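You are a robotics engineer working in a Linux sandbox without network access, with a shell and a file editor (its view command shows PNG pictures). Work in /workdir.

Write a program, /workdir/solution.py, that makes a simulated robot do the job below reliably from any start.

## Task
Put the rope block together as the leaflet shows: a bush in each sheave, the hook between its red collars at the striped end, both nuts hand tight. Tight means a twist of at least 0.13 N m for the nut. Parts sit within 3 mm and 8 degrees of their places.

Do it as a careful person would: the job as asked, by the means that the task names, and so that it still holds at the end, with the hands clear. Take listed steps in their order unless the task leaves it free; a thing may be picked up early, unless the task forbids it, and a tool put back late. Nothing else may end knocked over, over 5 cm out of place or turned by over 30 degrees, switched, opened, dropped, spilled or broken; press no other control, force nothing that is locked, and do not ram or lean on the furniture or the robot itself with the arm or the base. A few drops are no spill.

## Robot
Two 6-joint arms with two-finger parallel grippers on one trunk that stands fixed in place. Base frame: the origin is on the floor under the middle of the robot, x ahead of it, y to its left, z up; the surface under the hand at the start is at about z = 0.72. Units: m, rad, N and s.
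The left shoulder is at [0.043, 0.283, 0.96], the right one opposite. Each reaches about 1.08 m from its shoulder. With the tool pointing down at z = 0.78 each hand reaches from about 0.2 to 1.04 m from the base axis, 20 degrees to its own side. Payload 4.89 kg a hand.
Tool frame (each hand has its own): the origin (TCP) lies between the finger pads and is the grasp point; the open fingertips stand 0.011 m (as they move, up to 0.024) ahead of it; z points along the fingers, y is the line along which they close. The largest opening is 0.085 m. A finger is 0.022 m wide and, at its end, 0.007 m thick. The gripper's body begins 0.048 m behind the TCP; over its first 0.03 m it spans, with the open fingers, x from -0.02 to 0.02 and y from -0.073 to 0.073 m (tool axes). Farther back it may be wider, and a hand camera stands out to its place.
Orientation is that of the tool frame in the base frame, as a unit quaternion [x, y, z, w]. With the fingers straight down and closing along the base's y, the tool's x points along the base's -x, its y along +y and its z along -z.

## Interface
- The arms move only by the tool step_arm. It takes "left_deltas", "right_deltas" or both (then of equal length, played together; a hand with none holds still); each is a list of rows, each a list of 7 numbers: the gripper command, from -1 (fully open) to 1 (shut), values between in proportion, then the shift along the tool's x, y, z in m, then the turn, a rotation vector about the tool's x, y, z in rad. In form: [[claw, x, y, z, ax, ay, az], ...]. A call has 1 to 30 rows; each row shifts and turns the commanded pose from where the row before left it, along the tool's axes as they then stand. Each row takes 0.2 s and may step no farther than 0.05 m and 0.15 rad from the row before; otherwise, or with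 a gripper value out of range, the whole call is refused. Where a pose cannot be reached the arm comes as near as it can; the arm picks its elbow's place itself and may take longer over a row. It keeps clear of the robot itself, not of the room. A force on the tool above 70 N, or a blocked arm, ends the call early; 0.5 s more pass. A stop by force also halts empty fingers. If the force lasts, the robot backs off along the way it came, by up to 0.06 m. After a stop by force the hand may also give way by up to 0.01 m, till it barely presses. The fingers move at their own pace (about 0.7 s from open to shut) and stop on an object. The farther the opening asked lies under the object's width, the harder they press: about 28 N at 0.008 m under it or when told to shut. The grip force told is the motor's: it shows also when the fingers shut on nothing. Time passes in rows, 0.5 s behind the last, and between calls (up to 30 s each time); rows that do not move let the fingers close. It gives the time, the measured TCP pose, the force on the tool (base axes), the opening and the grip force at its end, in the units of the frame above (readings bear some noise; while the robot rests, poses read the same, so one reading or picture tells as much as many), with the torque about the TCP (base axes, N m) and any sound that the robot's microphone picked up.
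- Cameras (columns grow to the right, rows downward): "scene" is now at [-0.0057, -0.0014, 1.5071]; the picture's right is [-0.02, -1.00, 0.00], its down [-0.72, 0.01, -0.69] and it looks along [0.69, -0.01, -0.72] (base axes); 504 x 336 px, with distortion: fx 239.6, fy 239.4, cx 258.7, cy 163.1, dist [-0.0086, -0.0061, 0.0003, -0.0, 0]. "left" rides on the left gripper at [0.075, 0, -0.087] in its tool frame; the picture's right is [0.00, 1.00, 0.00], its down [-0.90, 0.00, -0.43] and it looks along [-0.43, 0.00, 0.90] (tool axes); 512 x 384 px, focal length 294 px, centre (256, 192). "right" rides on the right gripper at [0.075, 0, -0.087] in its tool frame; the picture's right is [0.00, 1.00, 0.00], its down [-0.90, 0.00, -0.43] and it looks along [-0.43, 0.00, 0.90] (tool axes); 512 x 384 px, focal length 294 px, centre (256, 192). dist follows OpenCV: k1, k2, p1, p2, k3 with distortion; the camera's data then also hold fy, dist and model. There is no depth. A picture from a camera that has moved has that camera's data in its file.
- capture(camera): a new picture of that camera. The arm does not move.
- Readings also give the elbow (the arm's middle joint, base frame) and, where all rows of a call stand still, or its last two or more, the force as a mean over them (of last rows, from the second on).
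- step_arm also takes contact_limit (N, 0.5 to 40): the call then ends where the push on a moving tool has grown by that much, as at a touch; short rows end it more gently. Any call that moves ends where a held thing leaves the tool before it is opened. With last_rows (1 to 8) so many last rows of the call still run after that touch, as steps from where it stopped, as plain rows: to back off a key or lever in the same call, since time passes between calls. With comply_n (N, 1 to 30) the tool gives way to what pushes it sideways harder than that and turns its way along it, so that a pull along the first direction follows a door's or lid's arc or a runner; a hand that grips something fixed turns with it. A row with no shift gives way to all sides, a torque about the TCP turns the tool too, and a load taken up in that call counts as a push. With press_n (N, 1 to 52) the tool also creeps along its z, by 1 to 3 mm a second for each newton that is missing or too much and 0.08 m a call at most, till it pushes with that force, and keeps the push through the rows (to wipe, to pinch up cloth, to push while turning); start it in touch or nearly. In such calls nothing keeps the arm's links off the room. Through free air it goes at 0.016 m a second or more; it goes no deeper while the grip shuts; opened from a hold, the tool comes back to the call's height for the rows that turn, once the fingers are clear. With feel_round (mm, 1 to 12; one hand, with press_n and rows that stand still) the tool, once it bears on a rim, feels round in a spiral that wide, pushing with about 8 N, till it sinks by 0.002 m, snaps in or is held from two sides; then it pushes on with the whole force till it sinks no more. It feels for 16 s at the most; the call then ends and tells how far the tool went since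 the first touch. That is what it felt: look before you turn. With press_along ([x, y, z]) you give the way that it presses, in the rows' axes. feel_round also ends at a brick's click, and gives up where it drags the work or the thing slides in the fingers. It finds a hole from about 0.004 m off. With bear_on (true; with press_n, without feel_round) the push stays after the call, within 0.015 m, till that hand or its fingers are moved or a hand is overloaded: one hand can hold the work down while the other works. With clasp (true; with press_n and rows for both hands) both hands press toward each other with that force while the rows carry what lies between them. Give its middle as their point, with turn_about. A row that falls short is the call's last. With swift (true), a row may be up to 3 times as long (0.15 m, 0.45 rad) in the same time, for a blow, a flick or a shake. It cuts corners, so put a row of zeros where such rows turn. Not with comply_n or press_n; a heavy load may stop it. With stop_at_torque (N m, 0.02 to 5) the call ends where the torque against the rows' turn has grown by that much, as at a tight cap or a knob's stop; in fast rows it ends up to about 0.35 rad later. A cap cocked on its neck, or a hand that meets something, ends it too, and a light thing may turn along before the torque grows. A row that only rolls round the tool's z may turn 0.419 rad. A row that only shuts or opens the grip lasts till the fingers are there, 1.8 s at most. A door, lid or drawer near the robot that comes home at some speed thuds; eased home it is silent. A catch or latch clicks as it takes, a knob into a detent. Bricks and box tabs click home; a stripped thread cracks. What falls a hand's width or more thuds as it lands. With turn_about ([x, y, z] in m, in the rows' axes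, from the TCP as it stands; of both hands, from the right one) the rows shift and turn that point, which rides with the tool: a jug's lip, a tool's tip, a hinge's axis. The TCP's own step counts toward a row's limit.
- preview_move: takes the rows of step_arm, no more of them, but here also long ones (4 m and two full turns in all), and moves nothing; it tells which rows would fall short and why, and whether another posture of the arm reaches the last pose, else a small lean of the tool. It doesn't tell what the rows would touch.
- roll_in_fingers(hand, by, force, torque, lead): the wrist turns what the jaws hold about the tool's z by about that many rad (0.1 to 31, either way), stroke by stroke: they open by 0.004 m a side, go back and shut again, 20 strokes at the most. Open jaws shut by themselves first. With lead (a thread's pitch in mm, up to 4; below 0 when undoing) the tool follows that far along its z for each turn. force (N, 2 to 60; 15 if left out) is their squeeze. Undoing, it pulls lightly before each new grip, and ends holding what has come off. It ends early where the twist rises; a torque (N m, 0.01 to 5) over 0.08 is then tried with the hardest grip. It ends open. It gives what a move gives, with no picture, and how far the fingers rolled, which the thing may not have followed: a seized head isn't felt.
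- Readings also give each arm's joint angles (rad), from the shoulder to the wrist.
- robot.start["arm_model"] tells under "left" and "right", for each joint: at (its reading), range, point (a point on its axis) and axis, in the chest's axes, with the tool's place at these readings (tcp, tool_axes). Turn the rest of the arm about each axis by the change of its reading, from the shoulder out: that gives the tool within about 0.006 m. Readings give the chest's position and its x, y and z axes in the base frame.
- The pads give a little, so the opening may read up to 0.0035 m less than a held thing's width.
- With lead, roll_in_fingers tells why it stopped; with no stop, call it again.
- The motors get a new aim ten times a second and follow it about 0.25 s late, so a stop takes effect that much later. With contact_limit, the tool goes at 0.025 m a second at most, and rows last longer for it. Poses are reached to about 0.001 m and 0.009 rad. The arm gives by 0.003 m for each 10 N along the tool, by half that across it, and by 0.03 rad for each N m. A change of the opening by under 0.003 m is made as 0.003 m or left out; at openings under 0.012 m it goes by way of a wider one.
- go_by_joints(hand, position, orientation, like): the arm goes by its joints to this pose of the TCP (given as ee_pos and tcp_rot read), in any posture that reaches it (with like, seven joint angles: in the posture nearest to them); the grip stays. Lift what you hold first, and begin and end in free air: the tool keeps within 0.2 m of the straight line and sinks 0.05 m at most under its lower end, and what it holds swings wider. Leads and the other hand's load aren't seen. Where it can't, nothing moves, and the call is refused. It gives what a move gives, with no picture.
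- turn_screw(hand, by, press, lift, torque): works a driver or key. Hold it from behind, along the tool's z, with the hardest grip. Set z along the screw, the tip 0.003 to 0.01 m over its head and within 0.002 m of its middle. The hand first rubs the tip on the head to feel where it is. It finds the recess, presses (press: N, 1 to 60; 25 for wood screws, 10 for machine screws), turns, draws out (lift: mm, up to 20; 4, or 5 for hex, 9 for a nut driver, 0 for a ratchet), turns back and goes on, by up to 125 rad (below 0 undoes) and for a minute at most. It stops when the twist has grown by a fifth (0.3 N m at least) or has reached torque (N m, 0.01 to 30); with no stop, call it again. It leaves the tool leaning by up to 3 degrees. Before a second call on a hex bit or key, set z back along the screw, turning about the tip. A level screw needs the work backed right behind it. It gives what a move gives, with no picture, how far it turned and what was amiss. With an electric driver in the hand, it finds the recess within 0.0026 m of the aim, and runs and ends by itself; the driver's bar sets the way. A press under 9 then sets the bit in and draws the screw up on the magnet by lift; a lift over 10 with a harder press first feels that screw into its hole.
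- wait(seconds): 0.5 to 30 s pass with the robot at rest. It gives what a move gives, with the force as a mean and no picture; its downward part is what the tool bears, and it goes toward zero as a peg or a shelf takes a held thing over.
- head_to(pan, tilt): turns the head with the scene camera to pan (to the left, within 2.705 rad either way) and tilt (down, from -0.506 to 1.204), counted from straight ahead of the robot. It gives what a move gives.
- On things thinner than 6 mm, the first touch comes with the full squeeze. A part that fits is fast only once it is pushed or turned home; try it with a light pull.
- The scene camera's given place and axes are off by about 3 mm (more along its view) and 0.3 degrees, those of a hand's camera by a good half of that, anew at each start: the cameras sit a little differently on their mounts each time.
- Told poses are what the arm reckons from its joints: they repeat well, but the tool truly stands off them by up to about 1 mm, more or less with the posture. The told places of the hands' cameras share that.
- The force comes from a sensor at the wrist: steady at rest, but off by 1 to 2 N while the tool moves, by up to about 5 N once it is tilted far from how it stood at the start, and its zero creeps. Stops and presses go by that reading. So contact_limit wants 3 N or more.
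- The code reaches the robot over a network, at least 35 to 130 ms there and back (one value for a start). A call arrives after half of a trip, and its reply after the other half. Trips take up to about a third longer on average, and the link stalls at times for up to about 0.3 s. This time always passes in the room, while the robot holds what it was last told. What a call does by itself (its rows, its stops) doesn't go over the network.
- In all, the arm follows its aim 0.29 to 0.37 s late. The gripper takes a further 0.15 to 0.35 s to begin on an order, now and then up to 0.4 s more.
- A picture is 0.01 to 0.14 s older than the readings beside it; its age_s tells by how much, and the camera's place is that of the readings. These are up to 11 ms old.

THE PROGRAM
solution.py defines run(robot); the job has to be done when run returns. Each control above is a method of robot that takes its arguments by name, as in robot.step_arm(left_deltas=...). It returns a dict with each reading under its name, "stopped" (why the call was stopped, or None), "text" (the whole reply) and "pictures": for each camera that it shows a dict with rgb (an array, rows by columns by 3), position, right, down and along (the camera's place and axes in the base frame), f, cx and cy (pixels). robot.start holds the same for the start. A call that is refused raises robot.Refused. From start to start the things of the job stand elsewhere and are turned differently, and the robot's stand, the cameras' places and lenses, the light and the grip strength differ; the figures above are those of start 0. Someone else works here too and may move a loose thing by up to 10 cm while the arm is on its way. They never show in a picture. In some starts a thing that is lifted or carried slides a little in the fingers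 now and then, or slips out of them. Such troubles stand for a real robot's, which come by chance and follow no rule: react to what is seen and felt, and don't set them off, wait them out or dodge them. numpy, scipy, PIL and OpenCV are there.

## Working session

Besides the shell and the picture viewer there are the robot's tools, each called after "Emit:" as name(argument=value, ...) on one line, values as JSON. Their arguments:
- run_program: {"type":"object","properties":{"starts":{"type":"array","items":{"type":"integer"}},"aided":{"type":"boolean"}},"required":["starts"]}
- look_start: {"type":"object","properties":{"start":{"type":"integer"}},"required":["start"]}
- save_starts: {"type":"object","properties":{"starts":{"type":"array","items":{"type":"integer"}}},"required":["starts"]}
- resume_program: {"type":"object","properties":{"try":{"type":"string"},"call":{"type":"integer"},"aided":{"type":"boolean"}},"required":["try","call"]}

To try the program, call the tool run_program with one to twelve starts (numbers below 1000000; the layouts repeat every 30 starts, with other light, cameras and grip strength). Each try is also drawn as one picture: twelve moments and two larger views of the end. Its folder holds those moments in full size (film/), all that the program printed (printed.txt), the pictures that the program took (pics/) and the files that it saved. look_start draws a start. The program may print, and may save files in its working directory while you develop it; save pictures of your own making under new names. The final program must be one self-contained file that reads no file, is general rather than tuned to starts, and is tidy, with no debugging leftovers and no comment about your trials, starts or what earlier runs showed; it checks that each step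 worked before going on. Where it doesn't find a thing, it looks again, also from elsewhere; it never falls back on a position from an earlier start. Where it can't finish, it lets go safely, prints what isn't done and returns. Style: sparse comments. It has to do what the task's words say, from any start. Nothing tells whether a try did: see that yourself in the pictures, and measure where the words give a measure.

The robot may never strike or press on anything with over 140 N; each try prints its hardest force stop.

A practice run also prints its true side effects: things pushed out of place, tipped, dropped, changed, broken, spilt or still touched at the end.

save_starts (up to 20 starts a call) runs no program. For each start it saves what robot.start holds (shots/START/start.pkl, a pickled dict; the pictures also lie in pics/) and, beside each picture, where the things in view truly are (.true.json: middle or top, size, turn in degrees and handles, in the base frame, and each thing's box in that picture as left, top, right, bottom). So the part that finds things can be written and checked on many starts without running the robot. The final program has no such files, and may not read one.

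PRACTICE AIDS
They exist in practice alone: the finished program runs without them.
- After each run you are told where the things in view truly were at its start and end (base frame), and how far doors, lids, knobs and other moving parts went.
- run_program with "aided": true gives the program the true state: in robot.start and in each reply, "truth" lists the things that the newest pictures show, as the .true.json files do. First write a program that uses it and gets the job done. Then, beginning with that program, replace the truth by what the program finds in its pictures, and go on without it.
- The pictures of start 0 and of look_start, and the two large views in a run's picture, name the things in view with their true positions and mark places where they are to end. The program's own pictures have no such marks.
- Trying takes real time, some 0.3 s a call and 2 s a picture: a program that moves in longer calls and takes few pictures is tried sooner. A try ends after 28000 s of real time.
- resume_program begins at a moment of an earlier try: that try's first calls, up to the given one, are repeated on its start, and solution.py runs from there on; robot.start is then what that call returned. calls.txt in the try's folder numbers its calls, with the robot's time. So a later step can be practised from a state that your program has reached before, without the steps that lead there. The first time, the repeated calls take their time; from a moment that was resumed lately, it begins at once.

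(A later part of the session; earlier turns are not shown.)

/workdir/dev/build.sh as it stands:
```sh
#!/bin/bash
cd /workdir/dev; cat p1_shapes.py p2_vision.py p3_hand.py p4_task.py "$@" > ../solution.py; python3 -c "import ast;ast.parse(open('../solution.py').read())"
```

```bash
cd /workdir/dev && sed -n 470,900p p4_task.py
```

```text
                place = Part(shape, spot @ pose(-shape.middle))
                if (distance_to(things, place.outline()) > 0.025
                        and self.ease(hand, place.T @ grip, shape, things) is not None):
                    yield place

    # -- taking a part and putting it down

    def refit(self, hand, view, part, least_colour=0.3):
        """Makes sure that a part still lies where it was seen."""
        z = hand.table + REST.height * (part.T[2, 3] > hand.table + REST.height / 2)
        slack = lying_flat(0.1 * MM if hand.calibrated else 2 * MM)
        fit = settle(view, part.shape, at_height(part.T, z), 7 * MM, self.built(), slack=slack)
        if fit.match < 0.5 or fit.colour() < least_colour:
            self.bench.forget(part)
            raise Trouble(f'the {part.shape.name} is not where it was')
        part.T = at_height(fit.T, z)
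        return fit

    def doubts(self, part):
        """Whether a go at taking this part has failed where it seems to lie."""
        return any(same(other, part) for other in self.doubted)

    def take(self, hand, part, grip):
        shape = part.shape
        self.doubted.append(part)
        hand.open_to(hand.WIDEST)
        self.travel(hand, at_height(part.T @ grip, self.travel_height(hand)))
        self.refit(hand, self.observe(hand), part)
        if self.ease(hand, part.T @ grip, shape, self.obstacles(part)) is None:
            raise Trouble(f'there is no room for this grip on the {shape.name}')
        hand.open_to(open_width(shape))
        hand.reach_down(shifted(part.T @ grip, 0.024 * UP))
        self.refit(hand, hand.look(), part)
        hand.reach_down(part.T @ grip)
        hand.close_on(shape)
        view = hand.look()
        hand.match = self.refit(hand, view, part, 0.0).match
        held = inv(view.tool) @ part.T
        if apart(held @ shape.handle, inv(grip) @ shape.handle) > 4 * MM:
            raise Trouble(f'the {shape.name} is not well between the fingers')
        self.bench.forget(self.doubted.pop())
        hand.load, hand.held, self.taken = shape, held, part

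    def put_down(self, hand, place):
        goal = place.T @ inv(hand.held)
        self.travel(hand, at_height(goal, self.travel_height(hand)))
        hand.lower(goal[2, 3] + 0.016)
        hand.lower(goal[2, 3] - MM, 2 * MM)
        hand.let_go()
        self.bench.parts.append(place)
        self.rise(hand)

    def shift(self, parts, suits):
        """Carries one of these parts to a free place that suits; the hand leans out for a far one."""
        for lean in (0.0, 0.25, 0.45):
            options = [(merit + hand.calibrated, hand, part, grip) for hand in self.hands for part in parts
                       if not self.doubts(part) for grip, merit in self.grips(hand, part, lean)[:2]]
            for _, hand, part, grip in sorted(options, key=lambda option: -option[0]):
                for place in itertools.islice(self.free_places(hand, part.shape, grip, self.obstacles(part)), 60):
                    if suits(place):
                        self.take(hand, part, grip)
                        return self.put_down(hand, place)
        self.rescue(parts[0].shape, parts[0].T[:3, 3], parts[0])

    # -- parts that have fallen badly

    def stray_grips(self, hand, part):
        """Grips on a part in any pose: the merit, the hold, the tool pose, and the grip for laying it flat."""
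        shape, things = part.shape, [*self.obstacles(), (part.shape, part.T)]
        for middle, width in pinches(shape):
            across, centre = (part.T @ middle)[:3, 1], (part.T @ middle)[:3, 3]
            low, yaw = centre - UP * abs(across[2]) * width / 2, np.arctan2(-across[0], across[1])
            if abs(across[2]) > 0.5:
                continue
            for lean in (0.0, 0.25, -0.25, 0.45, -0.45):
                for depth, spread in itertools.product(np.array([8, 6, 4, 2, 1]) * MM, (14 * MM, 8 * MM)):
                    hold = shape.held_by(width * np.hypot(*across[:2]), spread)
                    back = pose((0, 0, depth - fingertips(hold.pinch)))
                    tool = tool_down(low, yaw, -lean) @ back
                    if carry(tool, hand_points(hold.pinch))[:, 2].min() < hand.table - 0.5 * MM:
                        continue
                    if (merit := self.ease(hand, tool, hold, things)) is not None:
                        axis = tool[:3, :3].T @ part.T[:3, 2]
                        needed = wrap(np.arctan2(-axis[0], -axis[2]), np.pi)
                        possible = np.clip(needed, -0.7, 0.45)
                        merit += 200 * (depth + spread) - 40 * np.linalg.norm((middle[:3, 3] - shape.middle)[:2])
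                        merit -= 4 * abs(needed - possible) + 0.5 * abs(lean) + 5 * abs(across[2])
                        yield merit, hold, tool, middle @ tool_down((0, 0, 0), 0, -possible) @ back
                        break

    def rescue(self, shape, where, suspect=None):
        """Looks closely round a place for a part that lies anyhow, and lays it flat in the open."""
        views, step = self.views_round(where), STEPS[self.done]
        if suspect:
            self.bench.parts = [part for part in self.bench.parts if not same(part, suspect)]
            self.doubted = [part for part in self.doubted if not same(part, suspect)]
        elif not self.lacks(shape):
            return
        stray = self.find_stray(views, shape, where)
        if stray.score < 0.6:
            return
        on_its_pin = stray.shape is self.form(step) and apart(stray.T, self.seat(step)) < 3 * MM
        if on_its_pin and (shape is NUT or self.seated(step, stray.T)):
            return
        options = [(merit + hand.calibrated, hand, *rest) for hand in self.hands
                   for merit, *rest in self.stray_grips(hand, stray)]
        for _, hand, hold, tool, grip in sorted(options, key=lambda option: -option[0])[:12]:
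            for place in self.free_places(hand, stray.shape, grip, [*self.obstacles(), (stray.shape, stray.T)]):
                hand.open_to(open_width(hold))
                self.travel(hand, at_height(tool, self.travel_height(hand)))
                hand.reach_down(tool)
                hand.close_on(hold)
                hand.load, hand.held, self.taken = stray.shape, inv(grip), place
                self.put_down(hand, place)
                self.bench.forget(place)
                return self.look_round(hand, place.T[:3, 3])
        raise Trouble(f'the {stray.shape.name} is out of reach')

    def find_parts(self, shape):
        for _ in range(3):
            if not self.bench.best(shape, 1):
                views = self.survey()
                if not self.bench.best(shape, 1) and (stray := self.find_stray(views, shape)).score > 0.35:
                    self.rescue(shape, stray.T[:3, 3])
        if not self.bench.best(shape, 1):
            raise Trouble(f'no {shape.name} is to be seen')
        return self.bench.best(shape, self.needed(shape))

    # -- putting it on

    def block_vantage(self, hand, goal):
        """The pose near a goal from which the hand sees most of the block."""
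        best, best_merit = at_height(goal, self.travel_height(hand)), -np.inf
        for dx in (0, -0.025, 0.025, -0.05, 0.05, -0.075, -0.1):
            for dy in (0, -0.05, 0.05, -0.08, 0.08):
                T = at_height(goal @ pose((dx, dy, 0)), self.travel_height(hand) + 0.01)
                held = [(hand.load, T @ hand.held)] if hand.load else []
                if hand.spare(T) < 0 or self.clearance(hand, T, hand.gap) < 0.01:
                    continue
                merit = hand.would_see(T).edges(self.frame(), self.block, held)[2] - 2 * np.hypot(dx, 1.5 * dy)
                if merit > best_merit:
                    best, best_merit = T, merit
        return best

    def fit_load(self, hand, view):
        """Finds how the part lies in the fingers now."""
        shape, start = hand.load, view.tool @ hand.held
        fit = settle(view, shape, start, 1.5 * MM, spread=0.02, slack=(MM, MM, 0.1 * MM, 0.005, 0.005, 0.02))
        if fit.match < hand.match - 0.2 or apart(fit.T, start) > MM:
            slack = 2 * MM, 2 * MM, 1.5 * MM, 0.02, 0.02, 0.05
            fit = max((settle(view, shape, shifted(start, -drop * MM * UP), 3 * MM, slack=slack)
                       for drop in (0, 2, 4)), key=lambda f: f.merit)
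            if fit.match < 0.6 or start[2, 3] - fit.T[2, 3] > 3.5 * MM or tilt_of(fit.T) > 0.035:
                raise Trouble(f'the {shape.name} has slid in the fingers')
        hand.held = inv(view.tool) @ fit.T
        return fit

    def goal_for(self, hand, step):
        setting = self.setting(hand, step, inv(hand.held))
        if setting is None:
            raise Trouble(f'the {step[0].name} cannot be put on in this grip')
        goal = tool_down(setting[0][:3, 3], tool_yaw(setting[0]))
        return shifted(goal, (self.seat(step) - goal @ hand.held)[:3, 3])

    def line_up(self, hand, step):
        """Measures the held part against the block in one picture; gives the pose that seats it."""
        self.travel(hand, self.block_vantage(hand, self.goal_for(hand, step)))
        view = hand.look()
        held = self.fit_load(hand, view)
        if not self.fit_block(view, [(held.shape, held.T)]):
            raise BlockMoved('the block is not where it was')
        return self.goal_for(hand, step)

    def enter(self, hand, z):
        """Gets the held part past the end of a pin, which it meets with the tool at the height z."""
        free = hand.rest()[2]
        for radius in (1.0, 1.5, 2.0, 2.5, 3.0, None):
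            touched = hand.lower(z - 3 * MM, MM, 3.0)
            if not touched and hand.rest()[2] - free < 1.5:
                return True
            if radius is None or hand.tool[2, 3] > z + 3 * MM:
                return False
            hand.rub(radius * MM, 1.5 * MM * touched)

    def put_on(self, hand, step):
        shape = step[0]
        for _ in range(3):
            goal = self.line_up(hand, step)
            z = goal[2, 3]
            self.travel(hand, at_height(goal, self.travel_height(hand)))
            for i, mouth in enumerate(mouths(step)):
                if hand.lower(z + mouth + 3 * MM):
                    break
                if i == 0:
                    hand.home_in(goal, 0.06 * (shape.period == TURN))
                if not self.enter(hand, z + mouth):
                    break
            else:
                if shape is NUT:
                    return hand.lower(z, MM, 3.0)
                for _ in range(4):
                    if not hand.lower(z + 3 * MM, 3 * MM):
                        break
                    hand.rub(MM, 0.0)
                hand.lower(z - MM, MM)
                if hand.tool[2, 3] < z + 2 * MM:
                    return hand.let_go()
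        raise Trouble(f'the {shape.name} does not go on')

    # -- parts that are on their pins

    def hold_for(self, step):
        """The hand that best reaches a part in its seat, and its tool pose there."""
        grips = [grip_on(self.form(step), turn, False) for turn in (0, np.pi)]
        options = [(setting[1] + 3 * hand.calibrated - 20 * apart(hand.aim, setting[0]), hand, setting[0])
                   for hand in self.hands for grip in grips if (setting := self.setting(hand, step, grip))]
        if not options:
            raise Trouble(f'the place of the {step[0].name} is out of reach')
        return max(options, key=lambda option: option[0])[1:]

    def on_pin(self, step):
        """The pose in which a picture shows this step's part on its pin; None if it does not."""
        shape = self.form(step)
        hand, tool = self.hold_for(step)
        self.rise(hand)
        hand.open_to(hand.WIDEST)
        self.travel(hand, at_height(tool, self.travel_height(hand) + 0.02))
        view = hand.look()
        if not self.fit_block(view, [(shape, self.seat(step))]):
            raise BlockMoved('the block is not where it was')
        others = self.built(but=step)
        if shape in HOOKS:
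            offsets = [pose(yaw=yaw) @ pose(turn=(0, droop, 0))
                       for yaw in np.arange(-0.8, 0.8, 0.025) for droop in (0, 0.085)]
        else:
            offsets = [pose(rise * UP, yaw) for rise in np.arange(0, 0.013, 0.002)
                       for yaw in (np.arange(6) * TURN / 36 if shape is NUT else [0.0])]
        start = search(view, shape, [self.seat(step) @ T for T in offsets], MM, others)
        fit = Fit(view, shape, start, (0.4 * MM, 0.4 * MM, 2 * MM, 0.03, 0.03, 0.1), others)
        return fit.T if fit.match > 0.5 and fit.colour() > 0.3 else None

    def take_hold(self, step, T):
        """Grips a part that is on its pin in the pose T."""
        shape = step[0]
        hand, tool = self.hold_for(step)
        if shape is NUT:
            yaw = on_flats(hand.heading(tool), tool_yaw(T @ grip_on(NUT, 0)))
            tool = tool_down(T[:3, 3] + (tool - self.seat(step))[:3, 3], yaw)
        else:
            tool = T @ inv(self.seat(step)) @ tool
            tool = tool_down(tool[:3, 3], tool_yaw(tool))
        hand.open_to(open_width(shape))
        self.travel(hand, at_height(tool, self.travel_height(hand)))
        hand.reach_down(tool)
        hand.close_on(shape)
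        return hand

    def screw_on(self, hand, step, leave=0.0):
        """Runs the gripped nut down stroke by stroke, till this much is left or it is snug."""
        seated = self.seat(step) @ grip_on(NUT, 0)
        start, stroke = self.stroke(hand, seated) or (hand.heading(hand.aim), NUT.period)
        place = hand.aim[:3, 3].copy()
        for _ in range(int(55 / stroke)):
            snug = hand.roll(stroke, SNUG)
            place[2] = max(place[2] - PITCH * stroke / TURN, seated[2, 3])
            hand.go(tool_down(place, on_flats(start, hand.heading(hand.tool))))
            if snug or place[2] - seated[2, 3] < leave:
                return
        raise Trouble('the nut does not come down')

    def find_hook(self):
        """The hook's pose on its pin, and how far it has swung out of line."""
        T = self.on_pin(HOOK_STEP)
        if T is None:
            raise Trouble('the hook is not to be seen on its pin')
        return T, wrap(yaw_of(T) - yaw_of(self.block))

    def point_hook(self):
        """Swivels the hook into line with the cheeks while the nuts are still loose."""
        for _ in range(3):
            T, swing = self.find_hook()
            if abs(swing) < 0.04:
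                return
            hand = self.take_hold(HOOK_STEP, T)
            eye = pose(T[:3, 3])
            hand.follow([eye @ pose(yaw=-s * swing) @ inv(eye) @ hand.aim for s in np.linspace(0, 1, 12)])
            hand.let_go()

    # -- the steps in their order

    def in_the_way(self, part, step, goal):
        thing = [(part.shape, part.T)]
        under = step is HOOK_STEP and distance_to(thing, Part(self.hook, at_height(self.seat(step), 0)).outline()) < 0.01
        return under or distance_to(thing, carry(goal, hand_points(open_width(step[0])))) < 1.5 * MM

    def fetch(self, step):
        """Takes a part for this step, first moving what is out of reach or in the way."""
        shape = step[0]
        for _ in range(7):
            parts = self.find_parts(shape)
            plan = self.plan(step, parts)
            if plan is None:
                self.shift(parts, lambda place: self.plan(step, [place]))
                continue
            hand, part, grip = plan
            if step is HOOK_STEP:
                self.hook = part.shape
            goal = self.setting(hand, step, grip)[0]
            blocking = [p for p in self.bench.parts if p is not part and self.in_the_way(p, step, goal)]
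            if blocking:
                self.shift(blocking[:1], lambda place: not self.in_the_way(place, step, goal))
            elif self.doubts(part):
                self.rescue(shape, part.T[:3, 3], part)
            else:
                self.take(hand, part, grip)
                return hand
        raise Trouble(f'no {shape.name} can be fetched')

    def seated(self, step, T, play=5.5 * MM):
        return T is not None and T[2, 3] < self.seat(step)[2, 3] + play and tilt_of(T) < 0.15

    def do(self, step):
        """Carries out one step of the leaflet, from wherever an earlier go left it."""
        shape = step[0]
        T = self.on_pin(step) if self.begun else None
        if T is None:
            hand = self.fetch(step)
            self.begun = True
            self.put_on(hand, step)
        elif shape is NUT:
            hand = self.take_hold(step, T)
        elif not self.seated(step, T):
            hand = self.take_hold(step, T)
            hand.lower((self.seat(step) @ inv(T) @ hand.tool)[2, 3], MM, 8.0)
            hand.let_go()
        if shape is NUT:
            self.screw_on(hand, step, leave=2.5 * MM)
        if not self.seated(step, self.on_pin(step), (8 if shape is NUT else 5.5) * MM):
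            raise Trouble(f'the {shape.name} is not in its place')
        self.done, self.begun = self.done + 1, False

    def make_tight(self, step):
        for twist in TIGHT:
            T = self.on_pin(step)
            if T is None:
                raise Trouble('the nut is not to be seen on its pin')
            hand = self.take_hold(step, at_height(T, max(T[2, 3] - MM, self.seat(step)[2, 3])))
            self.screw_on(hand, step)
            if hand.roll(0.3, twist) and self.seated(step, self.on_pin(step), 4.5 * MM):
                return self.tight.append(step)
        raise Trouble('the nut does not get tight')

    def free_hands(self):
        for hand in self.hands:
            if hand.load:
                self.put_down(hand, self.taken)
            hand.let_go()
            self.rise(hand)

    def recover(self, trouble):
        """Frees both hands and looks round where they were at work."""
        busy = [(hand, hand.aim[:3, 3].copy()) for hand in self.hands if hand.aim[2, 3] < hand.table + 0.2]
        self.free_hands()
        if self.block is None:
            return self.look_over()
        if isinstance(trouble, BlockMoved):
            self.find_block()
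        for hand, where in busy:
            if self.lacks(*KINDS):
                self.look_round(hand, where)
        if isinstance(trouble, Slipped) and self.lacks(trouble.shape):
            self.rescue(trouble.shape, trouble.where)

    def persist(self, action, *arguments):
        """Does something, and after a mishap looks at the table and does it again."""
        trouble = None
        for go in range(14):
            try:
                if trouble:
                    print(f'Looking again: {trouble}.')
                    self.recover(trouble)
                if go in (5, 10):
                    self.bench.parts = []
                return action(*arguments)
            except Trouble as new:
                trouble = new
        raise trouble

    def get_ready(self):
        for _ in range(3):
            if self.lacks(*KINDS):
                self.survey()
        if self.block is None:
            raise Trouble('the back cheek is not to be seen')
        for hand in self.hands * 2:
            if not hand.calibrated:
                self.calibrate(hand)

    def work(self):
        self.persist(self.get_ready)
        for step in STEPS:
            self.persist(self.do, step)
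        self.persist(self.point_hook)
        for step in NUT_STEPS:
            self.persist(self.make_tight, step)

    def stand_back(self):
        self.free_hands()
        for hand in self.hands:
            self.park(hand)

    def left_to_do(self):
        names = [f'putting on the {step[0].name}' for step in STEPS[self.done:]]
        return names + ['tightening a nut'] * (len(NUT_STEPS) - len(self.tight))


def run(robot):
    job = Job(robot)
    try:
        job.work()
        print('The rope block is put together and both nuts are hand tight.')
    except Exception as error:
        print(f'Stopped: {error}. Not done: {", ".join(job.left_to_do())}.')
    for _ in range(3):
        try:
            return job.stand_back()
        except Trouble as trouble:
            print(f'The hands are not clear yet: {trouble}.')
```

```bash
cd /workdir/dev && cat dbg.py && echo ------- && cat e5.py && cat show.sh last.sh; ls ../runs | tail -20
```

```text
# ---- development hooks
import pickle as _pk, os as _os, traceback as _tb, functools as _ft
np.set_printoptions(precision=2, suppress=True, linewidth=200)
_N = {'calls': 0, 'fits': [], 'view': None}
_SH = dict({s.name: s for s in (BACK, REST, *KINDS)}, upturned=UPTURNED_HOOK)
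_LOG = open('log.txt', 'w', buffering=1)
def _log(*a): print('[%d %.0fs]' % (_N['calls'], _N['job'].rig.now['t']), *a, file=_LOG)
def _say(*a): _log(*a); print('[%d]' % _N['calls'], *a)
_call = Rig.call
def _counted(self, control, **kw):
    _N['calls'] += 1
    out = _call(self, control, **kw)
    if out and control != 'capture' and 'as much as was asked' not in out: _log('   stopped: %s' % out[:250])
    snd = [l for l in self.now.get('text', '').split('\n') if 'sound' in l or 'heard' in l]
    if snd: _say('  ', snd)
    return out
Rig.call = _counted
_look = Hand.look
def _saved_look(self):
    v = _look(self)
    v.number = _N['calls']; v.truth = self.rig.now.get('truth'); v.drawn = []
    job = _N.get('job')
    _pk.dump(dict(pic=self.picture, told=v.told, mount=self.mount, tool=v.tool, gap=self.gap, table=self.table, top=v.top, side=self.side, truth=v.truth, calibrated=self.calibrated,
                  load=self.load and (self.load.name, self.held), block=job.block, done=job.done, parts=[('upturned' if p.shape is UPTURNED_HOOK else p.shape.name, p.T) for p in job.bench.parts]), open('v%04d.pkl' % v.number, 'wb'))
    return v
Hand.look = _saved_look
_init = Fit.__init__
def _fit_init(self, *a, **k):
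    _init(self, *a, **k); _N['fit'] = self
Fit.__init__ = _fit_init
_TN = {'bush': 'bronze bush', 'spacer': 'long spacer', 'collar': 'hook collar', 'block': 'back cheek'}
_OFF = {'back cheek': (8, 0, 30), 'front cheek': (8, 0, 2), 'middle plate': (-17, 0, 2), 'hook': (42, 2, 7), 'block': (8, 0, 30)}
def _err(fit):
    tr = getattr(fit.view, 'truth', None)
    if not tr: return ''
    c = carry(fit.T, np.array(_OFF.get(fit.shape.name, (0, 0, fit.shape.height * 500))) * MM)
    c2 = [t for t in tr if t['name'] == _TN.get(fit.shape.name, fit.shape.name)]
    if not c2: return 'no truth'
    t = min(c2, key=lambda t: np.linalg.norm(c - t['centre']))
    return 'err %s tilt %s' % (np.round((c - t['centre']) * 1000, 1), t['tilt']) + (' dyaw %.1f' % np.degrees(wrap(yaw_of(fit.T) - np.radians(t['yaw']), fit.shape.period)) if fit.shape.period else '')
def _desc(f): return '%s m%.2f s%.2f c%.2f at %s %.1f %s' % (f.shape.name, f.match, f.seen, f.colour(), np.round(f.T[:3, 3] * 1000, 1), np.degrees(yaw_of(f.T)), _err(f))
def _wrap(cls, name, before=None, after=None):
    old = getattr(cls, name, None)
    if old is None: return
    @_ft.wraps(old)
    def new(self, *a, **k):
        ctx = before(self, *a, **k) if before else None
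        try: out = old(self, *a, **k)
        except Trouble as t:
            if after: after(self, ctx, t, *a, **k)
            raise
        if after: after(self, ctx, out, *a, **k)
        return out
    setattr(cls, name, new)
class _P(_pk.Pickler):
    def persistent_id(self, o):
        if isinstance(o, Shape): return 'upturned' if o is UPTURNED_HOOK else o.name
def _checkpoint(self, *a):
    _log('=== step', self.done, STEPS[min(self.done, 12)][0].name)
    b = self.bench
    st = dict(job={k: v for k, v in vars(self).items() if k not in ('rig', 'bench', 'hands', 'taken', 'tight', 'doubted')}, parts=[dict(vars(p)) for p in b.parts], rest=b.rest and dict(vars(b.rest)), bare=b.bare, front=b.front,
              hands=[{k: v for k, v in vars(h).items() if k != 'rig'} for h in self.hands], calls=_N['calls'], scene=_N['scene'], arm_model=self.rig.now['arm_model'])
    _P(open('s%04d.pkl' % _N['calls'], 'wb')).dump(st)
_wrap(Job, 'do', _checkpoint)
_wrap(Job, 'refit', None, lambda s, c, o, *a: _log('  refit', _desc(_N['fit'])))
_wrap(Job, 'take', lambda s, h, p, g: _log('take', p.shape.name, h.side, np.round(p.T[:3, 3] * 1000), 'twist %.0f' % np.degrees(h.twist(p.T @ g)), 'spare %.3f' % h.spare(p.T @ g)), lambda s, c, o, h, *a: _log('  gap', h.gap))
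_wrap(Job, 'fit_load', lambda s, h, v: h.held.copy(), lambda s, c, o, h, v: _log('  held', _desc(o if isinstance(o, Fit) else _N['fit']), 'moved', (h.held - c)[:3, 3] * 1000, 'tilt %.1f' % np.degrees(tilt_of(h.held)), 'gap', h.gap))
_wrap(Site, 'fit_block', None, lambda s, c, o, *a, **k: _log('  block', 'OK' if o else 'FAILED', _desc(_N['fit'])))
_wrap(Job, 'on_pin', None, lambda s, c, o, step: _log('  on_pin', 'YES' if isinstance(o, np.ndarray) else 'NO', _desc(_N['fit']), 'off', (inv(s.seat(step)) @ _N['fit'].T)[:3, 3] * 1000, 'tilt %.1f swing %.1f' % (np.degrees(tilt_of(_N['fit'].T)), np.degrees(wrap(yaw_of(_N['fit'].T) - yaw_of(s.block))))))
_wrap(Site, 'calibrate', None, lambda s, c, o, h: _log('calibrated', h.side, h.calibrated, 'table %.1f' % (h.table * 1000), h.mount[:3, 3] * 1000))
_wrap(Site, 'survey', None, lambda s, c, o, *a: _log('survey', a, 'top', s.bench.top[:2, 3], np.degrees(yaw_of(s.bench.top)), 'missing', [m.name for m in KINDS if len(s.bench.best(m, 9)) < s.needed(m)], [(p.shape.name, round(p.score, 2), np.round(p.T[:2, 3] * 1000).tolist()) for p in s.bench.parts if p.score < 0.6 or p not in s.bench.best(p.shape, s.needed(p.shape))]))
_wrap(Hand, 'lower', None, lambda s, c, o, z, *a, **k: _log('  lower', o, 'left %.1f' % ((s.tool[2, 3] - z) * 1000), 'xy', (s.tool - s.aim)[:2, 3] * 1000, s.reading('wrist_force')))
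_wrap(Hand, 'rub', lambda s, *a: s.tool, lambda s, c, o, r, p: _log('  rub', s.load and s.load.name, r * 1000, (s.tool - c)[:3, 3] * 1000, s.reading('wrist_force')))
_wrap(Hand, 'rest', None, lambda s, c, o: _log('  rest', o, 'z %.1f' % (s.tool[2, 3] * 1000)))
_wrap(Hand, 'home_in', lambda s, g, l: (_N['calls'], (s.tool - g)[:2, 3] * 1000), lambda s, c, o, g, l: _log('  home', c[1], '->', (s.tool - g)[:2, 3] * 1000, 'dyaw %.2f' % np.degrees(wrap(tool_yaw(s.tool) - tool_yaw(g))), 'n', _N['calls'] - c[0]))
_wrap(Hand, 'roll', lambda s, *a: (s.tool, s.rig.now['t']), lambda s, c, o, by, tw: _log('  roll %.2f %.2f' % (by, tw), o, 'from %.0f by %.1f' % (np.degrees(s.twist(c[0])), np.degrees(s.heading(s.tool) - s.heading(c[0]))), 'dt %.1f' % (s.rig.now['t'] - c[1]), 'z %.1f' % (s.tool[2, 3] * 1000), (s.tool - c[0])[:3, 3] * 1000, s.rig.now.get('strokes'), s.gap))
_wrap(Site, 'spot_block', None, lambda s, c, o, v: _say('spot_block', bool(o)))
_wrap(Job, 'take_hold', lambda s, step, T: _log('take_hold', step[0].name))
_wrap(Job, 'point_hook', _checkpoint)
_wrap(Job, 'shift', lambda s, parts, f: _say('shift', parts[0].shape.name))
def _stray_truth(s, views, p):
    if p.T is None: return ('stray none', p.shape.name)
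    c = carry(p.T, np.array(_OFF.get(p.shape.name, (0, 0, p.shape.height * 500))) * MM * (1, -1 if p.shape is UPTURNED_HOOK else 1, 1))
    tr = [t for v in views for t in (getattr(v, 'truth', None) or []) if t['name'] == _TN.get(p.shape.name, p.shape.name)]
    t = min(tr, key=lambda t: np.linalg.norm(c - t['centre'])) if tr else None
    return 'stray %s score %.2f at %s tilt %.0f' % (p.shape.name + ' UPTURNED' * (p.shape is UPTURNED_HOOK), p.score, np.round(c * 1000, 1), np.degrees(tilt_of(p.T))), t and ('err', np.round((c - t['centre']) * 1000, 1), 'tilt', t['tilt']), [v.number for v in views]
import time as _time
_wrap(Site, 'find_stray', lambda s, *a: _time.process_time(), lambda s, c, o, views, *a: _say(*_stray_truth(s, views, o), 'cpu %.0f' % (_time.process_time() - c)))
_wrap(Job, 'rescue', lambda s, shape, where, suspect=None: _say('rescue', shape.name, np.round(where * 1000), bool(suspect)))
_wrap(Job, 'put_down', lambda s, h, p: _log('put_down', h.side, p.shape.name, np.round(p.T[:3, 3] * 1000), 'tool lean %.2f -> %.2f' % (tilt_of(h.tool), tilt_of(h.held)), 'gap', h.gap))
_tinit = Trouble.__init__
def _trouble_init(self, *a): _tinit(self, *a); _log('TROUBLE', *a); print('[%d]' % _N['calls'], end=' ')
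Trouble.__init__ = _trouble_init
class _U(_pk.Unpickler):
    def persistent_load(self, n): return _SH[n]
def _part(d):
    p = Part.__new__(Part); vars(p).update(d); return p
def _resume(robot, path):
    st = _U(open(path, 'rb')).load()
    robot.start = dict(robot.start, arm_model=st['arm_model'], pictures=dict({h['side']: h['picture'] for h in st['hands']}, scene=st['scene']))
    job = Job(robot); vars(job).update(st['job']); job.doubted = []
    job.bench.bare, job.bench.front = st['bare'], st['front']
    job.bench.parts = [_part(d) for d in st['parts']]; job.bench.rest = st['rest'] and _part(st['rest'])
    for h, d in zip(job.hands, st['hands']): vars(h).update(d)
    _N['calls'] = st['calls']; _N['job'] = job
    return job
_jinit = Job.__init__
def _job_init(self, robot): _N['job'] = self; _N['scene'] = robot.start['pictures']['scene']; _jinit(self, robot)
Job.__init__ = _job_init
_work = Job.work
def _traced(self):
    try: _work(self)
    except Trouble: raise
    except Exception: _say(_tb.format_exc()); raise
Job.work = _traced
_wrap(Job, 'make_tight', _checkpoint)
_run = run
def run(robot):
    _run(robot); job = _N['job']
    _say('END done', job.done)
-------
# provoked drops
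_D = {'armed': False, 'dropped': set(), 'rng': None, 'first': 0}
_play = Hand.play
def _dropping(self, rows, **limits):
    rows = np.array(rows)
    if _D['armed'] and self.load and np.linalg.norm(rows[:, :2].sum(0)) > 0.03:
        _D['armed'] = False
        k = int(_D['rng'].integers(len(rows) // 3, len(rows) + 2))
        rows = np.vstack([rows, np.zeros((6, 6))])[:k + 3][:30]
        claws = [float(np.clip(1 - 2 * w / self.WIDEST, -1, 1)) for w in (self.opening, self.gap + 0.005)]
        self.rig.call('step_arm', **{f'{self.side}_deltas': [[claws[i >= k], *map(float, r)] for i, r in enumerate(rows)]})
        _play(self, np.zeros((2, 6))); _play(self, np.zeros((1, 6)))
        _D['last'] = self.load
        _log('DROPPED', self.load.name, 'row', k, 'at', self.tool[:3, 3] * 1000)
        return 'dropped'
    return _play(self, rows, **limits)
Hand.play = _dropping
def _arm(self, hand, step):
    if _D['rng'] is None:
        _D['rng'] = np.random.default_rng(int(self.block[0, 3] * 1e3) + SEED); _D['first'] = int(_D['rng'].integers(0, 6)) * 2 if FIRST is None else FIRST
    if self.done >= _D['first'] and self.done not in _D['dropped']:
        _D['dropped'].add(self.done); _D['armed'] = True
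_wrap(Job, 'line_up', _arm)
def _landed(self, c, o, *a):
    shape = _D.pop('last', None)
    if shape is None: return
    tr = [t for t in self.rig.now.get('truth') or [] if t['name'] == _TN.get(shape.name, shape.name)]
    B = inv(self.block)
    (_say if len(self.bench.best(shape, 9)) < self.needed(shape) else _log)('step', self.done, shape.name, 'landed', [(np.round(carry(B, t['centre']) * 1000).astype(int).tolist(), t['tilt']) for t in tr], 'known', len(self.bench.best(shape, 9)), 'of', self.needed(shape))
    if STOP and len(self.bench.best(shape, 9)) < self.needed(shape):
        _checkpoint(self)
        raise KeyError('odd landing')
_wrap(Site, 'look_round', None, _landed)
SEED, FIRST, STOP = 1, 0, False
sed "s/('err', (//; s/middle plate/plate/; s/front cheek/front/; s/  */ /g" /tmp/out.txt > /tmp/o2.txt;  awk '$1!="neg"' /tmp/o2.txt; echo; grep ^neg /tmp/o2.txt | grep -v none | sort -k5 -n -r | head -20
#!/bin/bash
cd /workdir; d=$(ls -d runs/*_start$1 runs/*_start$1_* 2>/dev/null| sort | tail -1); echo $d; cat $d/printed.txt | cut -c1-${2:-260}
028_start138
028_start139
028_start140
028_start141
029_start1
030_start1
031_start2
032_start2
033_start3
034_start4
035_start5
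036_start7
037_start8
038_start29
039_start1
039_start2
039_start3
039_start4
039_start5
039_start6
```

```bash
cd /workdir/dev && ./build.sh dbg.py e5.py
```

```text
(no output)
```

Emit:
run_program(starts=[1,2,3,4], aided=true)

```text
start 1: the program ran to its end; ended at 2501 s after 1111 calls; force stops 0; side effects: none; picture: runs/040_start1/film.png
truly, at the start (base frame, m): back cheek middle [0.679, 0.037, 0.75], turned 83.0 degrees; middle plate middle [0.711, 0.339, 0.736], turned -98.0 degrees; front cheek middle [0.808, 0.305, 0.736], turned -98.0 degrees; sheave middle [0.679, 0.224, 0.728], turned 3.0 degrees; bronze bush middle [0.632, -0.076, 0.728], turned -70.0 degrees; long spacer middle [0.766, 0.197, 0.728], turned -164.0 degrees; hook collar middle [0.804, -0.134, 0.726], turned -69.0 degrees; sheave middle [0.581, 0.216, 0.728], turned -88.0 degrees; bronze bush middle [0.573, -0.147, 0.728], turned -113.0 degrees; long spacer middle [0.591, 0.081, 0.728], turned -141.0 degrees; hook collar middle [0.825, -0.196, 0.726], turned -63.0 degrees; hook middle [0.811, -0.07, 0.727], turned -179.0 degrees; nut middle [0.66, -0.158, 0.725], turned -135.0 degrees; nut middle [0.806, -0.266, 0.725], turned 2.0 degrees; plate rest middle [0.759, 0.321, 0.727], turned -98.0 degrees
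truly, at the end (base frame, m): back cheek middle [0.679, 0.033, 0.75], turned 81.0 degrees; middle plate middle [0.675, 0.008, 0.743], turned 82.0 degrees; front cheek middle [0.679, 0.033, 0.764], turned 81.0 degrees; sheave middle [0.677, 0.025, 0.753], turned 103.0 degrees; sheave middle [0.678, 0.025, 0.732], turned -8.0 degrees; hook middle [0.693, 0.133, 0.743], turned 81.0 degrees; nut middle [0.67, -0.024, 0.771], turned -28.0 degrees; nut middle [0.688, 0.09, 0.771], turned 114.0 degrees; plate rest middle [0.759, 0.321, 0.727], turned -98.0 degrees; stove leg middle [0.677, 0.845, 0.808], turned -90.0 degrees
 out of reach.
[382] shift middle plate
[382] rescue middle plate [745.  -5. 721.] True
[390] stray middle plate score 0.98 at [741.1 -21.6 723.2] tilt 0 ('err', array([0.1, 0.4, 1.2]), 'tilt', 0) [384, 386, 388, 390] cpu 9
[395] Looking again: the middle plate is not between the fingers.
[402] shift middle plate
[402] rescue middle plate [745.  -6. 720.] True
[411] stray middle plate score 0.99 at [742.3 -21.1 722.8] tilt 0 ('err', array([-0.7, -0.1,  0.8]), 'tilt', 0) [405, 407, 409, 411] cpu 8
[416] Looking again: the middle plate is not between the fingers.
[440] shift middle plate
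[446] Looking again: the right hand met something on its way down.
[450] shift middle plate
[450] rescue middle plate [750.  -3. 720.] True
[458] stray middle plate score 0.98 at [746.2 -20.4 722.4] tilt 0 ('err', array([-0.8, -0.4,  0.4]), 'tilt', 0) [452, 454, 456, 458] cpu 9
[501] shift sheave
[530] Looking again: the hook slipped out of the fingers.
[561] shift collar
[591]    ['heard: thud']
[593] Looking again: the collar slipped out of the fingers.
[641] Looking again: the spacer slipped out of the fingers.
[645] step 7 spacer landed [([-53, 2, 62], 27)] known 0 of 1
[645] rescue spacer [670. -23. 828.] False
[653] stray spacer score 0.90 at [667.7 -25.5 782.3] tilt 26 ('err', array([-0.3,  0.5,  0.3]), 'tilt', 27) [647, 649, 651, 653] cpu 3
[705] Looking again: the bush slipped out of the fingers.
[709] step 8 bush landed [([1, 0, 12], 0), ([-336, -6, 10], 90)] known 0 of 1
[709] rescue bush [760.  39. 836.] False
[718] stray bush score 0.34 at [692.2 164.  756.4] tilt 63 ('err', array([ 14.2, 138. ,  24.4]), 'tilt', 0) [712, 714, 716, 718] cpu 11
[739] Looking again: the bush is not where it was.
[761] rescue bush [ 639. -309.  720.] True
[769] stray bush score 0.88 at [ 638.1 -309.1  730.1] tilt 88 ('err', array([ 0.1, -1.1,  0.1]), 'tilt', 90) [763, 765, 767, 769] cpu 3
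[822]    ['heard: thud']
[824] Looking again: the sheave slipped out of the fingers.
[869] Looking again: the front cheek slipped out of the fingers.
[875] shift front cheek
[875] rescue front cheek [749.  20. 720.] True
[883] stray front cheek score 0.98 at [747.1  28.5 721.4] tilt 0 ('err', array([ 0.1, -0.5, -0.6]), 'tilt', 0) [877, 879, 881, 883] cpu 6
[938]    ['heard: thud']
[940] Looking again: the nut slipped out of the fingers.
[1001]    ['heard: thud']
[1003] Looking again: the nut slipped out of the fingers.
The rope block is put together and both nuts are hand tight.
[1111] END done 13

start 2: the program ran to its end; ended at 1919 s after 945 calls; force stops 0; side effects: none; picture: runs/040_start2/film.png
truly, at the start (base frame, m): back cheek middle [0.661, -0.145, 0.75], turned -5.0 degrees; middle plate middle [0.727, 0.198, 0.736], turned -120.0 degrees; front cheek middle [0.803, 0.131, 0.736], turned -120.0 degrees; sheave middle [0.596, 0.097, 0.728], turned -90.0 degrees; bronze bush middle [0.603, -0.218, 0.728], turned -118.0 degrees; long spacer middle [0.711, -0.032, 0.728], turned 75.0 degrees; hook collar middle [0.721, -0.213, 0.726], turned -89.0 degrees; sheave middle [0.629, 0.283, 0.728], turned -89.0 degrees; bronze bush middle [0.663, -0.257, 0.728], turned -144.0 degrees; long spacer middle [0.631, 0.033, 0.728], turned -18.0 degrees; hook collar middle [0.738, -0.289, 0.726], turned -90.0 degrees; hook middle [0.809, -0.237, 0.727], turned -86.0 degrees; nut middle [0.622, -0.408, 0.725], turned 90.0 degrees; nut middle [0.615, -0.305, 0.725], turned -136.0 degrees; plate rest middle [0.765, 0.164, 0.727], turned -120.0 degrees
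truly, at the end (base frame, m): back cheek middle [0.661, -0.146, 0.75], turned -5.0 degrees; middle plate middle [0.636, -0.143, 0.743], turned -5.0 degrees; front cheek middle [0.661, -0.146, 0.764], turned -6.0 degrees; sheave middle [0.653, -0.145, 0.732], turned -153.0 degrees; long spacer middle [0.603, -0.14, 0.732], turned 48.0 degrees; hook collar middle [0.718, -0.151, 0.756], turned 142.0 degrees; sheave middle [0.653, -0.145, 0.753], turned -132.0 degrees; bronze bush middle [0.653, -0.145, 0.753], turned -63.0 degrees; long spacer middle [0.603, -0.141, 0.753], turned 180.0 degrees; hook collar middle [0.718, -0.151, 0.73], turned 177.0 degrees; hook middle [0.76, -0.157, 0.743], turned -6.0 degrees; nut middle [0.718, -0.151, 0.771], turned -159.0 degrees; nut middle [0.603, -0.141, 0.771], turned -97.0 degrees; pan ring middle [0.785, 0.595, 0.724], turned -90.0 degrees; leg holder middle [0.735, 0.73, 0.738], turned -90.0 degrees
] rescue collar [699. -98. 835.] False
[67] shift collar
[119] Looking again: the spacer slipped out of the fingers.
[130] Looking again: the spacer is not where it was.
[169]    ['heard: thud']
[171] Looking again: the bush slipped out of the fingers.
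[216] Looking again: the sheave slipped out of the fingers.
[220] step 3 sheave landed [([26, 80, 18], 19), ([-61, 424, 9], 0)] known 1 of 2
[220] rescue sheave [685. -67. 834.] False
[228] stray sheave score 0.82 at [685.7 -67.1 736.6] tilt 19 ('err', array([-0.3, -0.1, -0.4]), 'tilt', 19) [222, 224, 226, 228] cpu 20
[284] Looking again: the middle plate slipped out of the fingers.
[301] Looking again: the middle plate has slid in the fingers.
[351] Looking again: the hook slipped out of the fingers.
[391]    ['heard: thud']
[393] Looking again: the collar slipped out of the fingers.
[435] Looking again: the spacer slipped out of the fingers.
[441] Looking again: the spacer is not where it was.
[475] Looking again: the bush is not where it was.
[488] Looking again: the bush is not where it was.
[493] rescue bush [ 692. -236.  720.] True
[501] stray bush score 0.90 at [ 691.4 -235.8  730.5] tilt 89 ('err', array([0.4, 0.2, 0.5]), 'tilt', 90) [495, 497, 499, 501] cpu 4
[526] Looking again: the bush slipped out of the fingers.
[530] step 8 bush landed [([0, 18, 33], 180)] known 0 of 1
[530] rescue bush [ 665. -190.  834.] False
[538] stray bush score 0.83 at [ 653.5 -127.1  751.7] tilt 5 ('err', array([-0.5, -0.1, -1.3]), 'tilt', 180) [532, 534, 536, 538] cpu 11
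[590]    ['heard: thud']
[592] Looking again: the sheave slipped out of the fingers.
[633] Looking again: the front cheek slipped out of the fingers.
[652] Looking again: the front cheek slipped out of the fingers.
[658] Looking again: the block is not where it was.
[662] Looking again: the block is not where it was.
[666] Looking again: the block is not where it was.
[670] Looking again: the block is not where it was.
[676] Looking again: the block is not where it was.
[680] shift front cheek
[680] rescue front cheek [ 724. -103.  736.] True
[689] stray front cheek score 0.93 at [ 732.  -107.1  734.4] tilt 10 ('err', array([-0. , -1.1,  0.4]), 'tilt', 10) [683, 685, 687, 689] cpu 6
[698] Looking again: the front cheek slipped out of the fingers.
[746] Looking again: the nut slipped out of the fingers.
[799] shift nut
[829] Looking again: the nut slipped out of the fingers.
The rope block is put together and both nuts are hand tight.
[945] END done 13

start 3: the program ran to its end; ended at 1878 s after 912 calls; force stops 0; side effects: none; picture: runs/040_start3/film.png
truly, at the start (base frame, m): back cheek middle [0.691, -0.163, 0.75], turned 178.0 degrees; middle plate middle [0.721, 0.194, 0.736], turned -100.0 degrees; front cheek middle [0.816, 0.157, 0.736], turned -100.0 degrees; sheave middle [0.633, -0.028, 0.728], turned -62.0 degrees; bronze bush middle [0.573, -0.166, 0.728], turned -81.0 degrees; long spacer middle [0.818, -0.051, 0.728], turned 1.0 degrees; hook collar middle [0.809, -0.169, 0.726], turned -88.0 degrees; sheave middle [0.613, 0.248, 0.728], turned -94.0 degrees; bronze bush middle [0.736, -0.335, 0.728], turned -117.0 degrees; long spacer middle [0.842, -0.099, 0.728], turned 128.0 degrees; hook collar middle [0.858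, -0.186, 0.726], turned -78.0 degrees; hook middle [0.82, -0.291, 0.727], turned -88.0 degrees; nut middle [0.584, -0.246, 0.725], turned 10.0 degrees; nut middle [0.713, -0.236, 0.725], turned -66.0 degrees; plate rest middle [0.768, 0.175, 0.727], turned -100.0 degrees
truly, at the end (base frame, m): back cheek middle [0.691, -0.163, 0.75], turned 178.0 degrees; middle plate middle [0.716, -0.164, 0.743], turned 178.0 degrees; front cheek middle [0.816, 0.157, 0.736], turned -100.0 degrees; sheave middle [0.699, -0.164, 0.732], turned -96.0 degrees; bronze bush middle [0.714, -0.214, 0.73], turned -120.0 degrees; long spacer middle [0.818, -0.051, 0.728], turned 1.0 degrees; hook collar middle [0.632, -0.161, 0.73], turned 1.0 degrees; sheave middle [0.613, 0.248, 0.728], turned -94.0 degrees; hook collar middle [0.782, 0.07, 0.731], turned 75.0 degrees; hook middle [0.59, -0.161, 0.741], turned 179.0 degrees; nut middle [0.584, -0.246, 0.725], turned 10.0 degrees; nut middle [0.702, -0.233, 0.725], turned -153.0 degrees; stove leg middle [0.732, 0.745, 0.808], turned -90.0 degrees; pan ring middle [0.785, 0.595, 0.724], turned -90.0 degrees; leg holder middle [0.735, 0.73, 0.738], turned -90.0 degrees
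7, 529, 531, 533, 535] cpu 14
[535] rescue collar [ 678. -705.  801.] False
[543] stray none collar cpu 12
[561] rescue collar [ 697. -254.  719.] True
[569] stray collar score 0.68 at [ 697.5 -258.3  728.4] tilt 89 ('err', array([ 0.5,  0.7, -2.6]), 'tilt', 90) [563, 565, 567, 569] cpu 12
[578] Looking again: the collar slipped out of the fingers.
[588] Looking again: the collar is not where it was.
[610] rescue collar [788.  68. 720.] True
[619] stray collar score 0.90 at [781.2  69.5 731.9] tilt 89 ('err', array([-0.8, -0.5,  0.9]), 'tilt', 90) [613, 615, 617, 619] cpu 3
[619] Looking again: the collar is out of reach.
[643] Looking again: the collar is not where it was.
[664] rescue collar [787.  68. 720.] True
[673] stray collar score 0.90 at [781.2  69.5 731.8] tilt 90 ('err', array([-0.8, -0.5,  0.8]), 'tilt', 90) [667, 669, 671, 673] cpu 3
[673] Looking again: the collar is out of reach.
[694] stray collar score 0.76 at [ 682.7 -698.5  799.6] tilt 54 ('err', array([  50.7, -537.5,   69.6]), 'tilt', 180) [679, 681, 684, 686, 688, 690, 692, 694] cpu 13
[694] rescue collar [ 683. -703.  803.] False
[702] stray none collar cpu 10
[723] Looking again: the collar is not where it was.
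[744] rescue collar [788.  68. 720.] True
[753] stray collar score 0.87 at [781.5  69.5 732. ] tilt 90 ('err', array([-0.5, -0.5,  1. ]), 'tilt', 90) [747, 749, 751, 753] cpu 3
[753] Looking again: the collar is out of reach.
[777] Looking again: the collar is not where it was.
[798] rescue collar [788.  67. 720.] True
[807] stray collar score 0.92 at [782.5  69.2 731.6] tilt 86 ('err', array([ 0.5, -0.8,  0.6]), 'tilt', 90) [801, 803, 805, 807] cpu 3
[807] Looking again: the collar is out of reach.
[828] stray collar score 0.76 at [ 683.2 -699.5  797.9] tilt 54 ('err', array([  51.2, -538.5,   67.9]), 'tilt', 180) [813, 815, 818, 820, 822, 824, 826, 828] cpu 13
[828] rescue collar [ 683. -704.  801.] False
[836] stray none collar cpu 11
[857] Looking again: the collar is not where it was.
[878] rescue collar [788.  68. 720.] True
[887] stray collar score 0.92 at [782.4  69.2 731.7] tilt 86 ('err', array([ 0.4, -0.8,  0.7]), 'tilt', 90) [881, 883, 885, 887] cpu 3
[887] Looking again: the collar is out of reach.
[911] Stopped: the collar is not where it was. Not done: putting on the collar, putting on the spacer, putting on the bush, putting on the sheave, putting on the front cheek, putting on the nut, putting on the nut, tightening a nut, tightening a nut.
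[912] END done 6

start 4: the program ran to its end; ended at 1525 s after 819 calls; force stops 0; side effects: none; picture: runs/040_start4/film.png
truly, at the start (base frame, m): back cheek middle [0.683, -0.061, 0.75], turned -59.0 degrees; middle plate middle [0.762, 0.302, 0.736], turned -101.0 degrees; front cheek middle [0.857, 0.264, 0.736], turned -101.0 degrees; sheave middle [0.7, 0.169, 0.728], turned 17.0 degrees; bronze bush middle [0.637, -0.193, 0.728], turned -71.0 degrees; long spacer middle [0.555, -0.191, 0.728], turned -54.0 degrees; hook collar middle [0.786, -0.157, 0.726], turned -108.0 degrees; sheave middle [0.605, 0.185, 0.728], turned -103.0 degrees; bronze bush middle [0.587, -0.146, 0.728], turned -121.0 degrees; long spacer middle [0.796, 0.082, 0.728], turned -78.0 degrees; hook collar middle [0.683, -0.172, 0.726], turned -82.0 degrees; hook middle [0.814, -0.272, 0.727], turned 90.0 degrees; nut middle [0.643, -0.341, 0.725], turned -62.0 degrees; nut middle [0.61, -0.289, 0.725], turned -57.0 degrees; plate rest middle [0.809, 0.282, 0.727], turned -101.0 degrees; leaflet middle [1.031, -0.066, 0.853], turned -70.0 degrees
truly, at the end (base frame, m): back cheek middle [0.685, -0.062, 0.75], turned -59.0 degrees; middle plate middle [0.672, -0.04, 0.743], turned -59.0 degrees; front cheek middle [0.857, 0.264, 0.736], turned -101.0 degrees; sheave middle [0.68, -0.055, 0.732], turned -41.0 degrees; hook collar middle [0.715, -0.111, 0.73], turned 178.0 degrees; sheave middle [0.605, 0.185, 0.728], turned -103.0 degrees; bronze bush middle [0.723, -0.069, 0.728], turned -115.0 degrees; long spacer middle [0.743, -0.034, 0.728], turned -98.0 degrees; hook collar middle [0.659, -0.12, 0.726], turned -133.0 degrees; hook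 middle [0.705, -0.123, 0.73], turned 38.0 degrees; nut middle [0.643, -0.341, 0.725], turned -62.0 degrees; nut middle [0.61, -0.289, 0.725], turned -57.0 degrees; stove leg middle [0.677, 0.795, 0.808], turned -90.0 degrees; pan ring middle [0.785, 0.645, 0.724], turned -90.0 degrees
530, 532, 534] cpu 4
[537] Looking again: the right hand met something on its way down.
[561] shift hook
[561] rescue hook [ 671. -147.  720.] True
[569] stray hook UPTURNED score 0.91 at [ 704.3 -123.5  729. ] tilt 2 ('err', array([-0.7, -0.5, -1. ]), 'tilt', 177) [563, 565, 567, 569] cpu 5
[572] Looking again: the right hand met something on its way down.
[596] shift hook
[596] rescue hook [ 670. -147.  721.] True
[604] stray hook UPTURNED score 0.92 at [ 704.4 -123.6  729. ] tilt 1 ('err', array([-0.6, -0.6, -1. ]), 'tilt', 177) [598, 600, 602, 604] cpu 4
[607] Looking again: the right hand met something on its way down.
[631] shift hook
[631] rescue hook [ 672. -148.  720.] True
[639] stray hook UPTURNED score 0.92 at [ 704.4 -123.4  729. ] tilt 2 ('err', array([-0.6, -0.4, -1. ]), 'tilt', 177) [633, 635, 637, 639] cpu 5
[642] Looking again: the right hand met something on its way down.
[666] shift hook
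[666] rescue hook [ 672. -147.  720.] True
[674] stray hook UPTURNED score 0.92 at [ 704.3 -123.5  729.1] tilt 1 ('err', array([-0.7, -0.5, -0.9]), 'tilt', 177) [668, 670, 672, 674] cpu 4
[677] Looking again: the right hand met something on its way down.
[701] shift hook
[701] rescue hook [ 672. -148.  720.] True
[709] stray hook UPTURNED score 0.92 at [ 704.3 -123.5  729.4] tilt 1 ('err', array([-0.7, -0.5, -0.6]), 'tilt', 177) [703, 705, 707, 709] cpu 4
[712] Looking again: the right hand met something on its way down.
[736] shift hook
[736] rescue hook [ 671. -147.  720.] True
[744] stray hook UPTURNED score 0.92 at [ 704.4 -123.4  729.1] tilt 2 ('err', array([-0.6, -0.4, -0.9]), 'tilt', 177) [738, 740, 742, 744] cpu 4
[747] Looking again: the right hand met something on its way down.
[771] shift hook
[771] rescue hook [ 671. -148.  720.] True
[779] stray hook UPTURNED score 0.90 at [ 704.4 -123.3  729.1] tilt 1 ('err', array([-0.6, -0.3, -0.9]), 'tilt', 177) [773, 775, 777, 779] cpu 4
[782] Looking again: the right hand met something on its way down.
[806] shift hook
[806] rescue hook [ 671. -148.  720.] True
[814] stray hook UPTURNED score 0.92 at [ 704.4 -123.4  729.1] tilt 1 ('err', array([-0.6, -0.4, -0.9]), 'tilt', 177) [808, 810, 812, 814] cpu 4
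[817] Stopped: the right hand met something on its way down. Not done: putting on the hook, putting on the collar, putting on the spacer, putting on the bush, putting on the sheave, putting on the front cheek, putting on the nut, putting on the nut, tightening a nut, tightening a nut.
[819] END done 5
```

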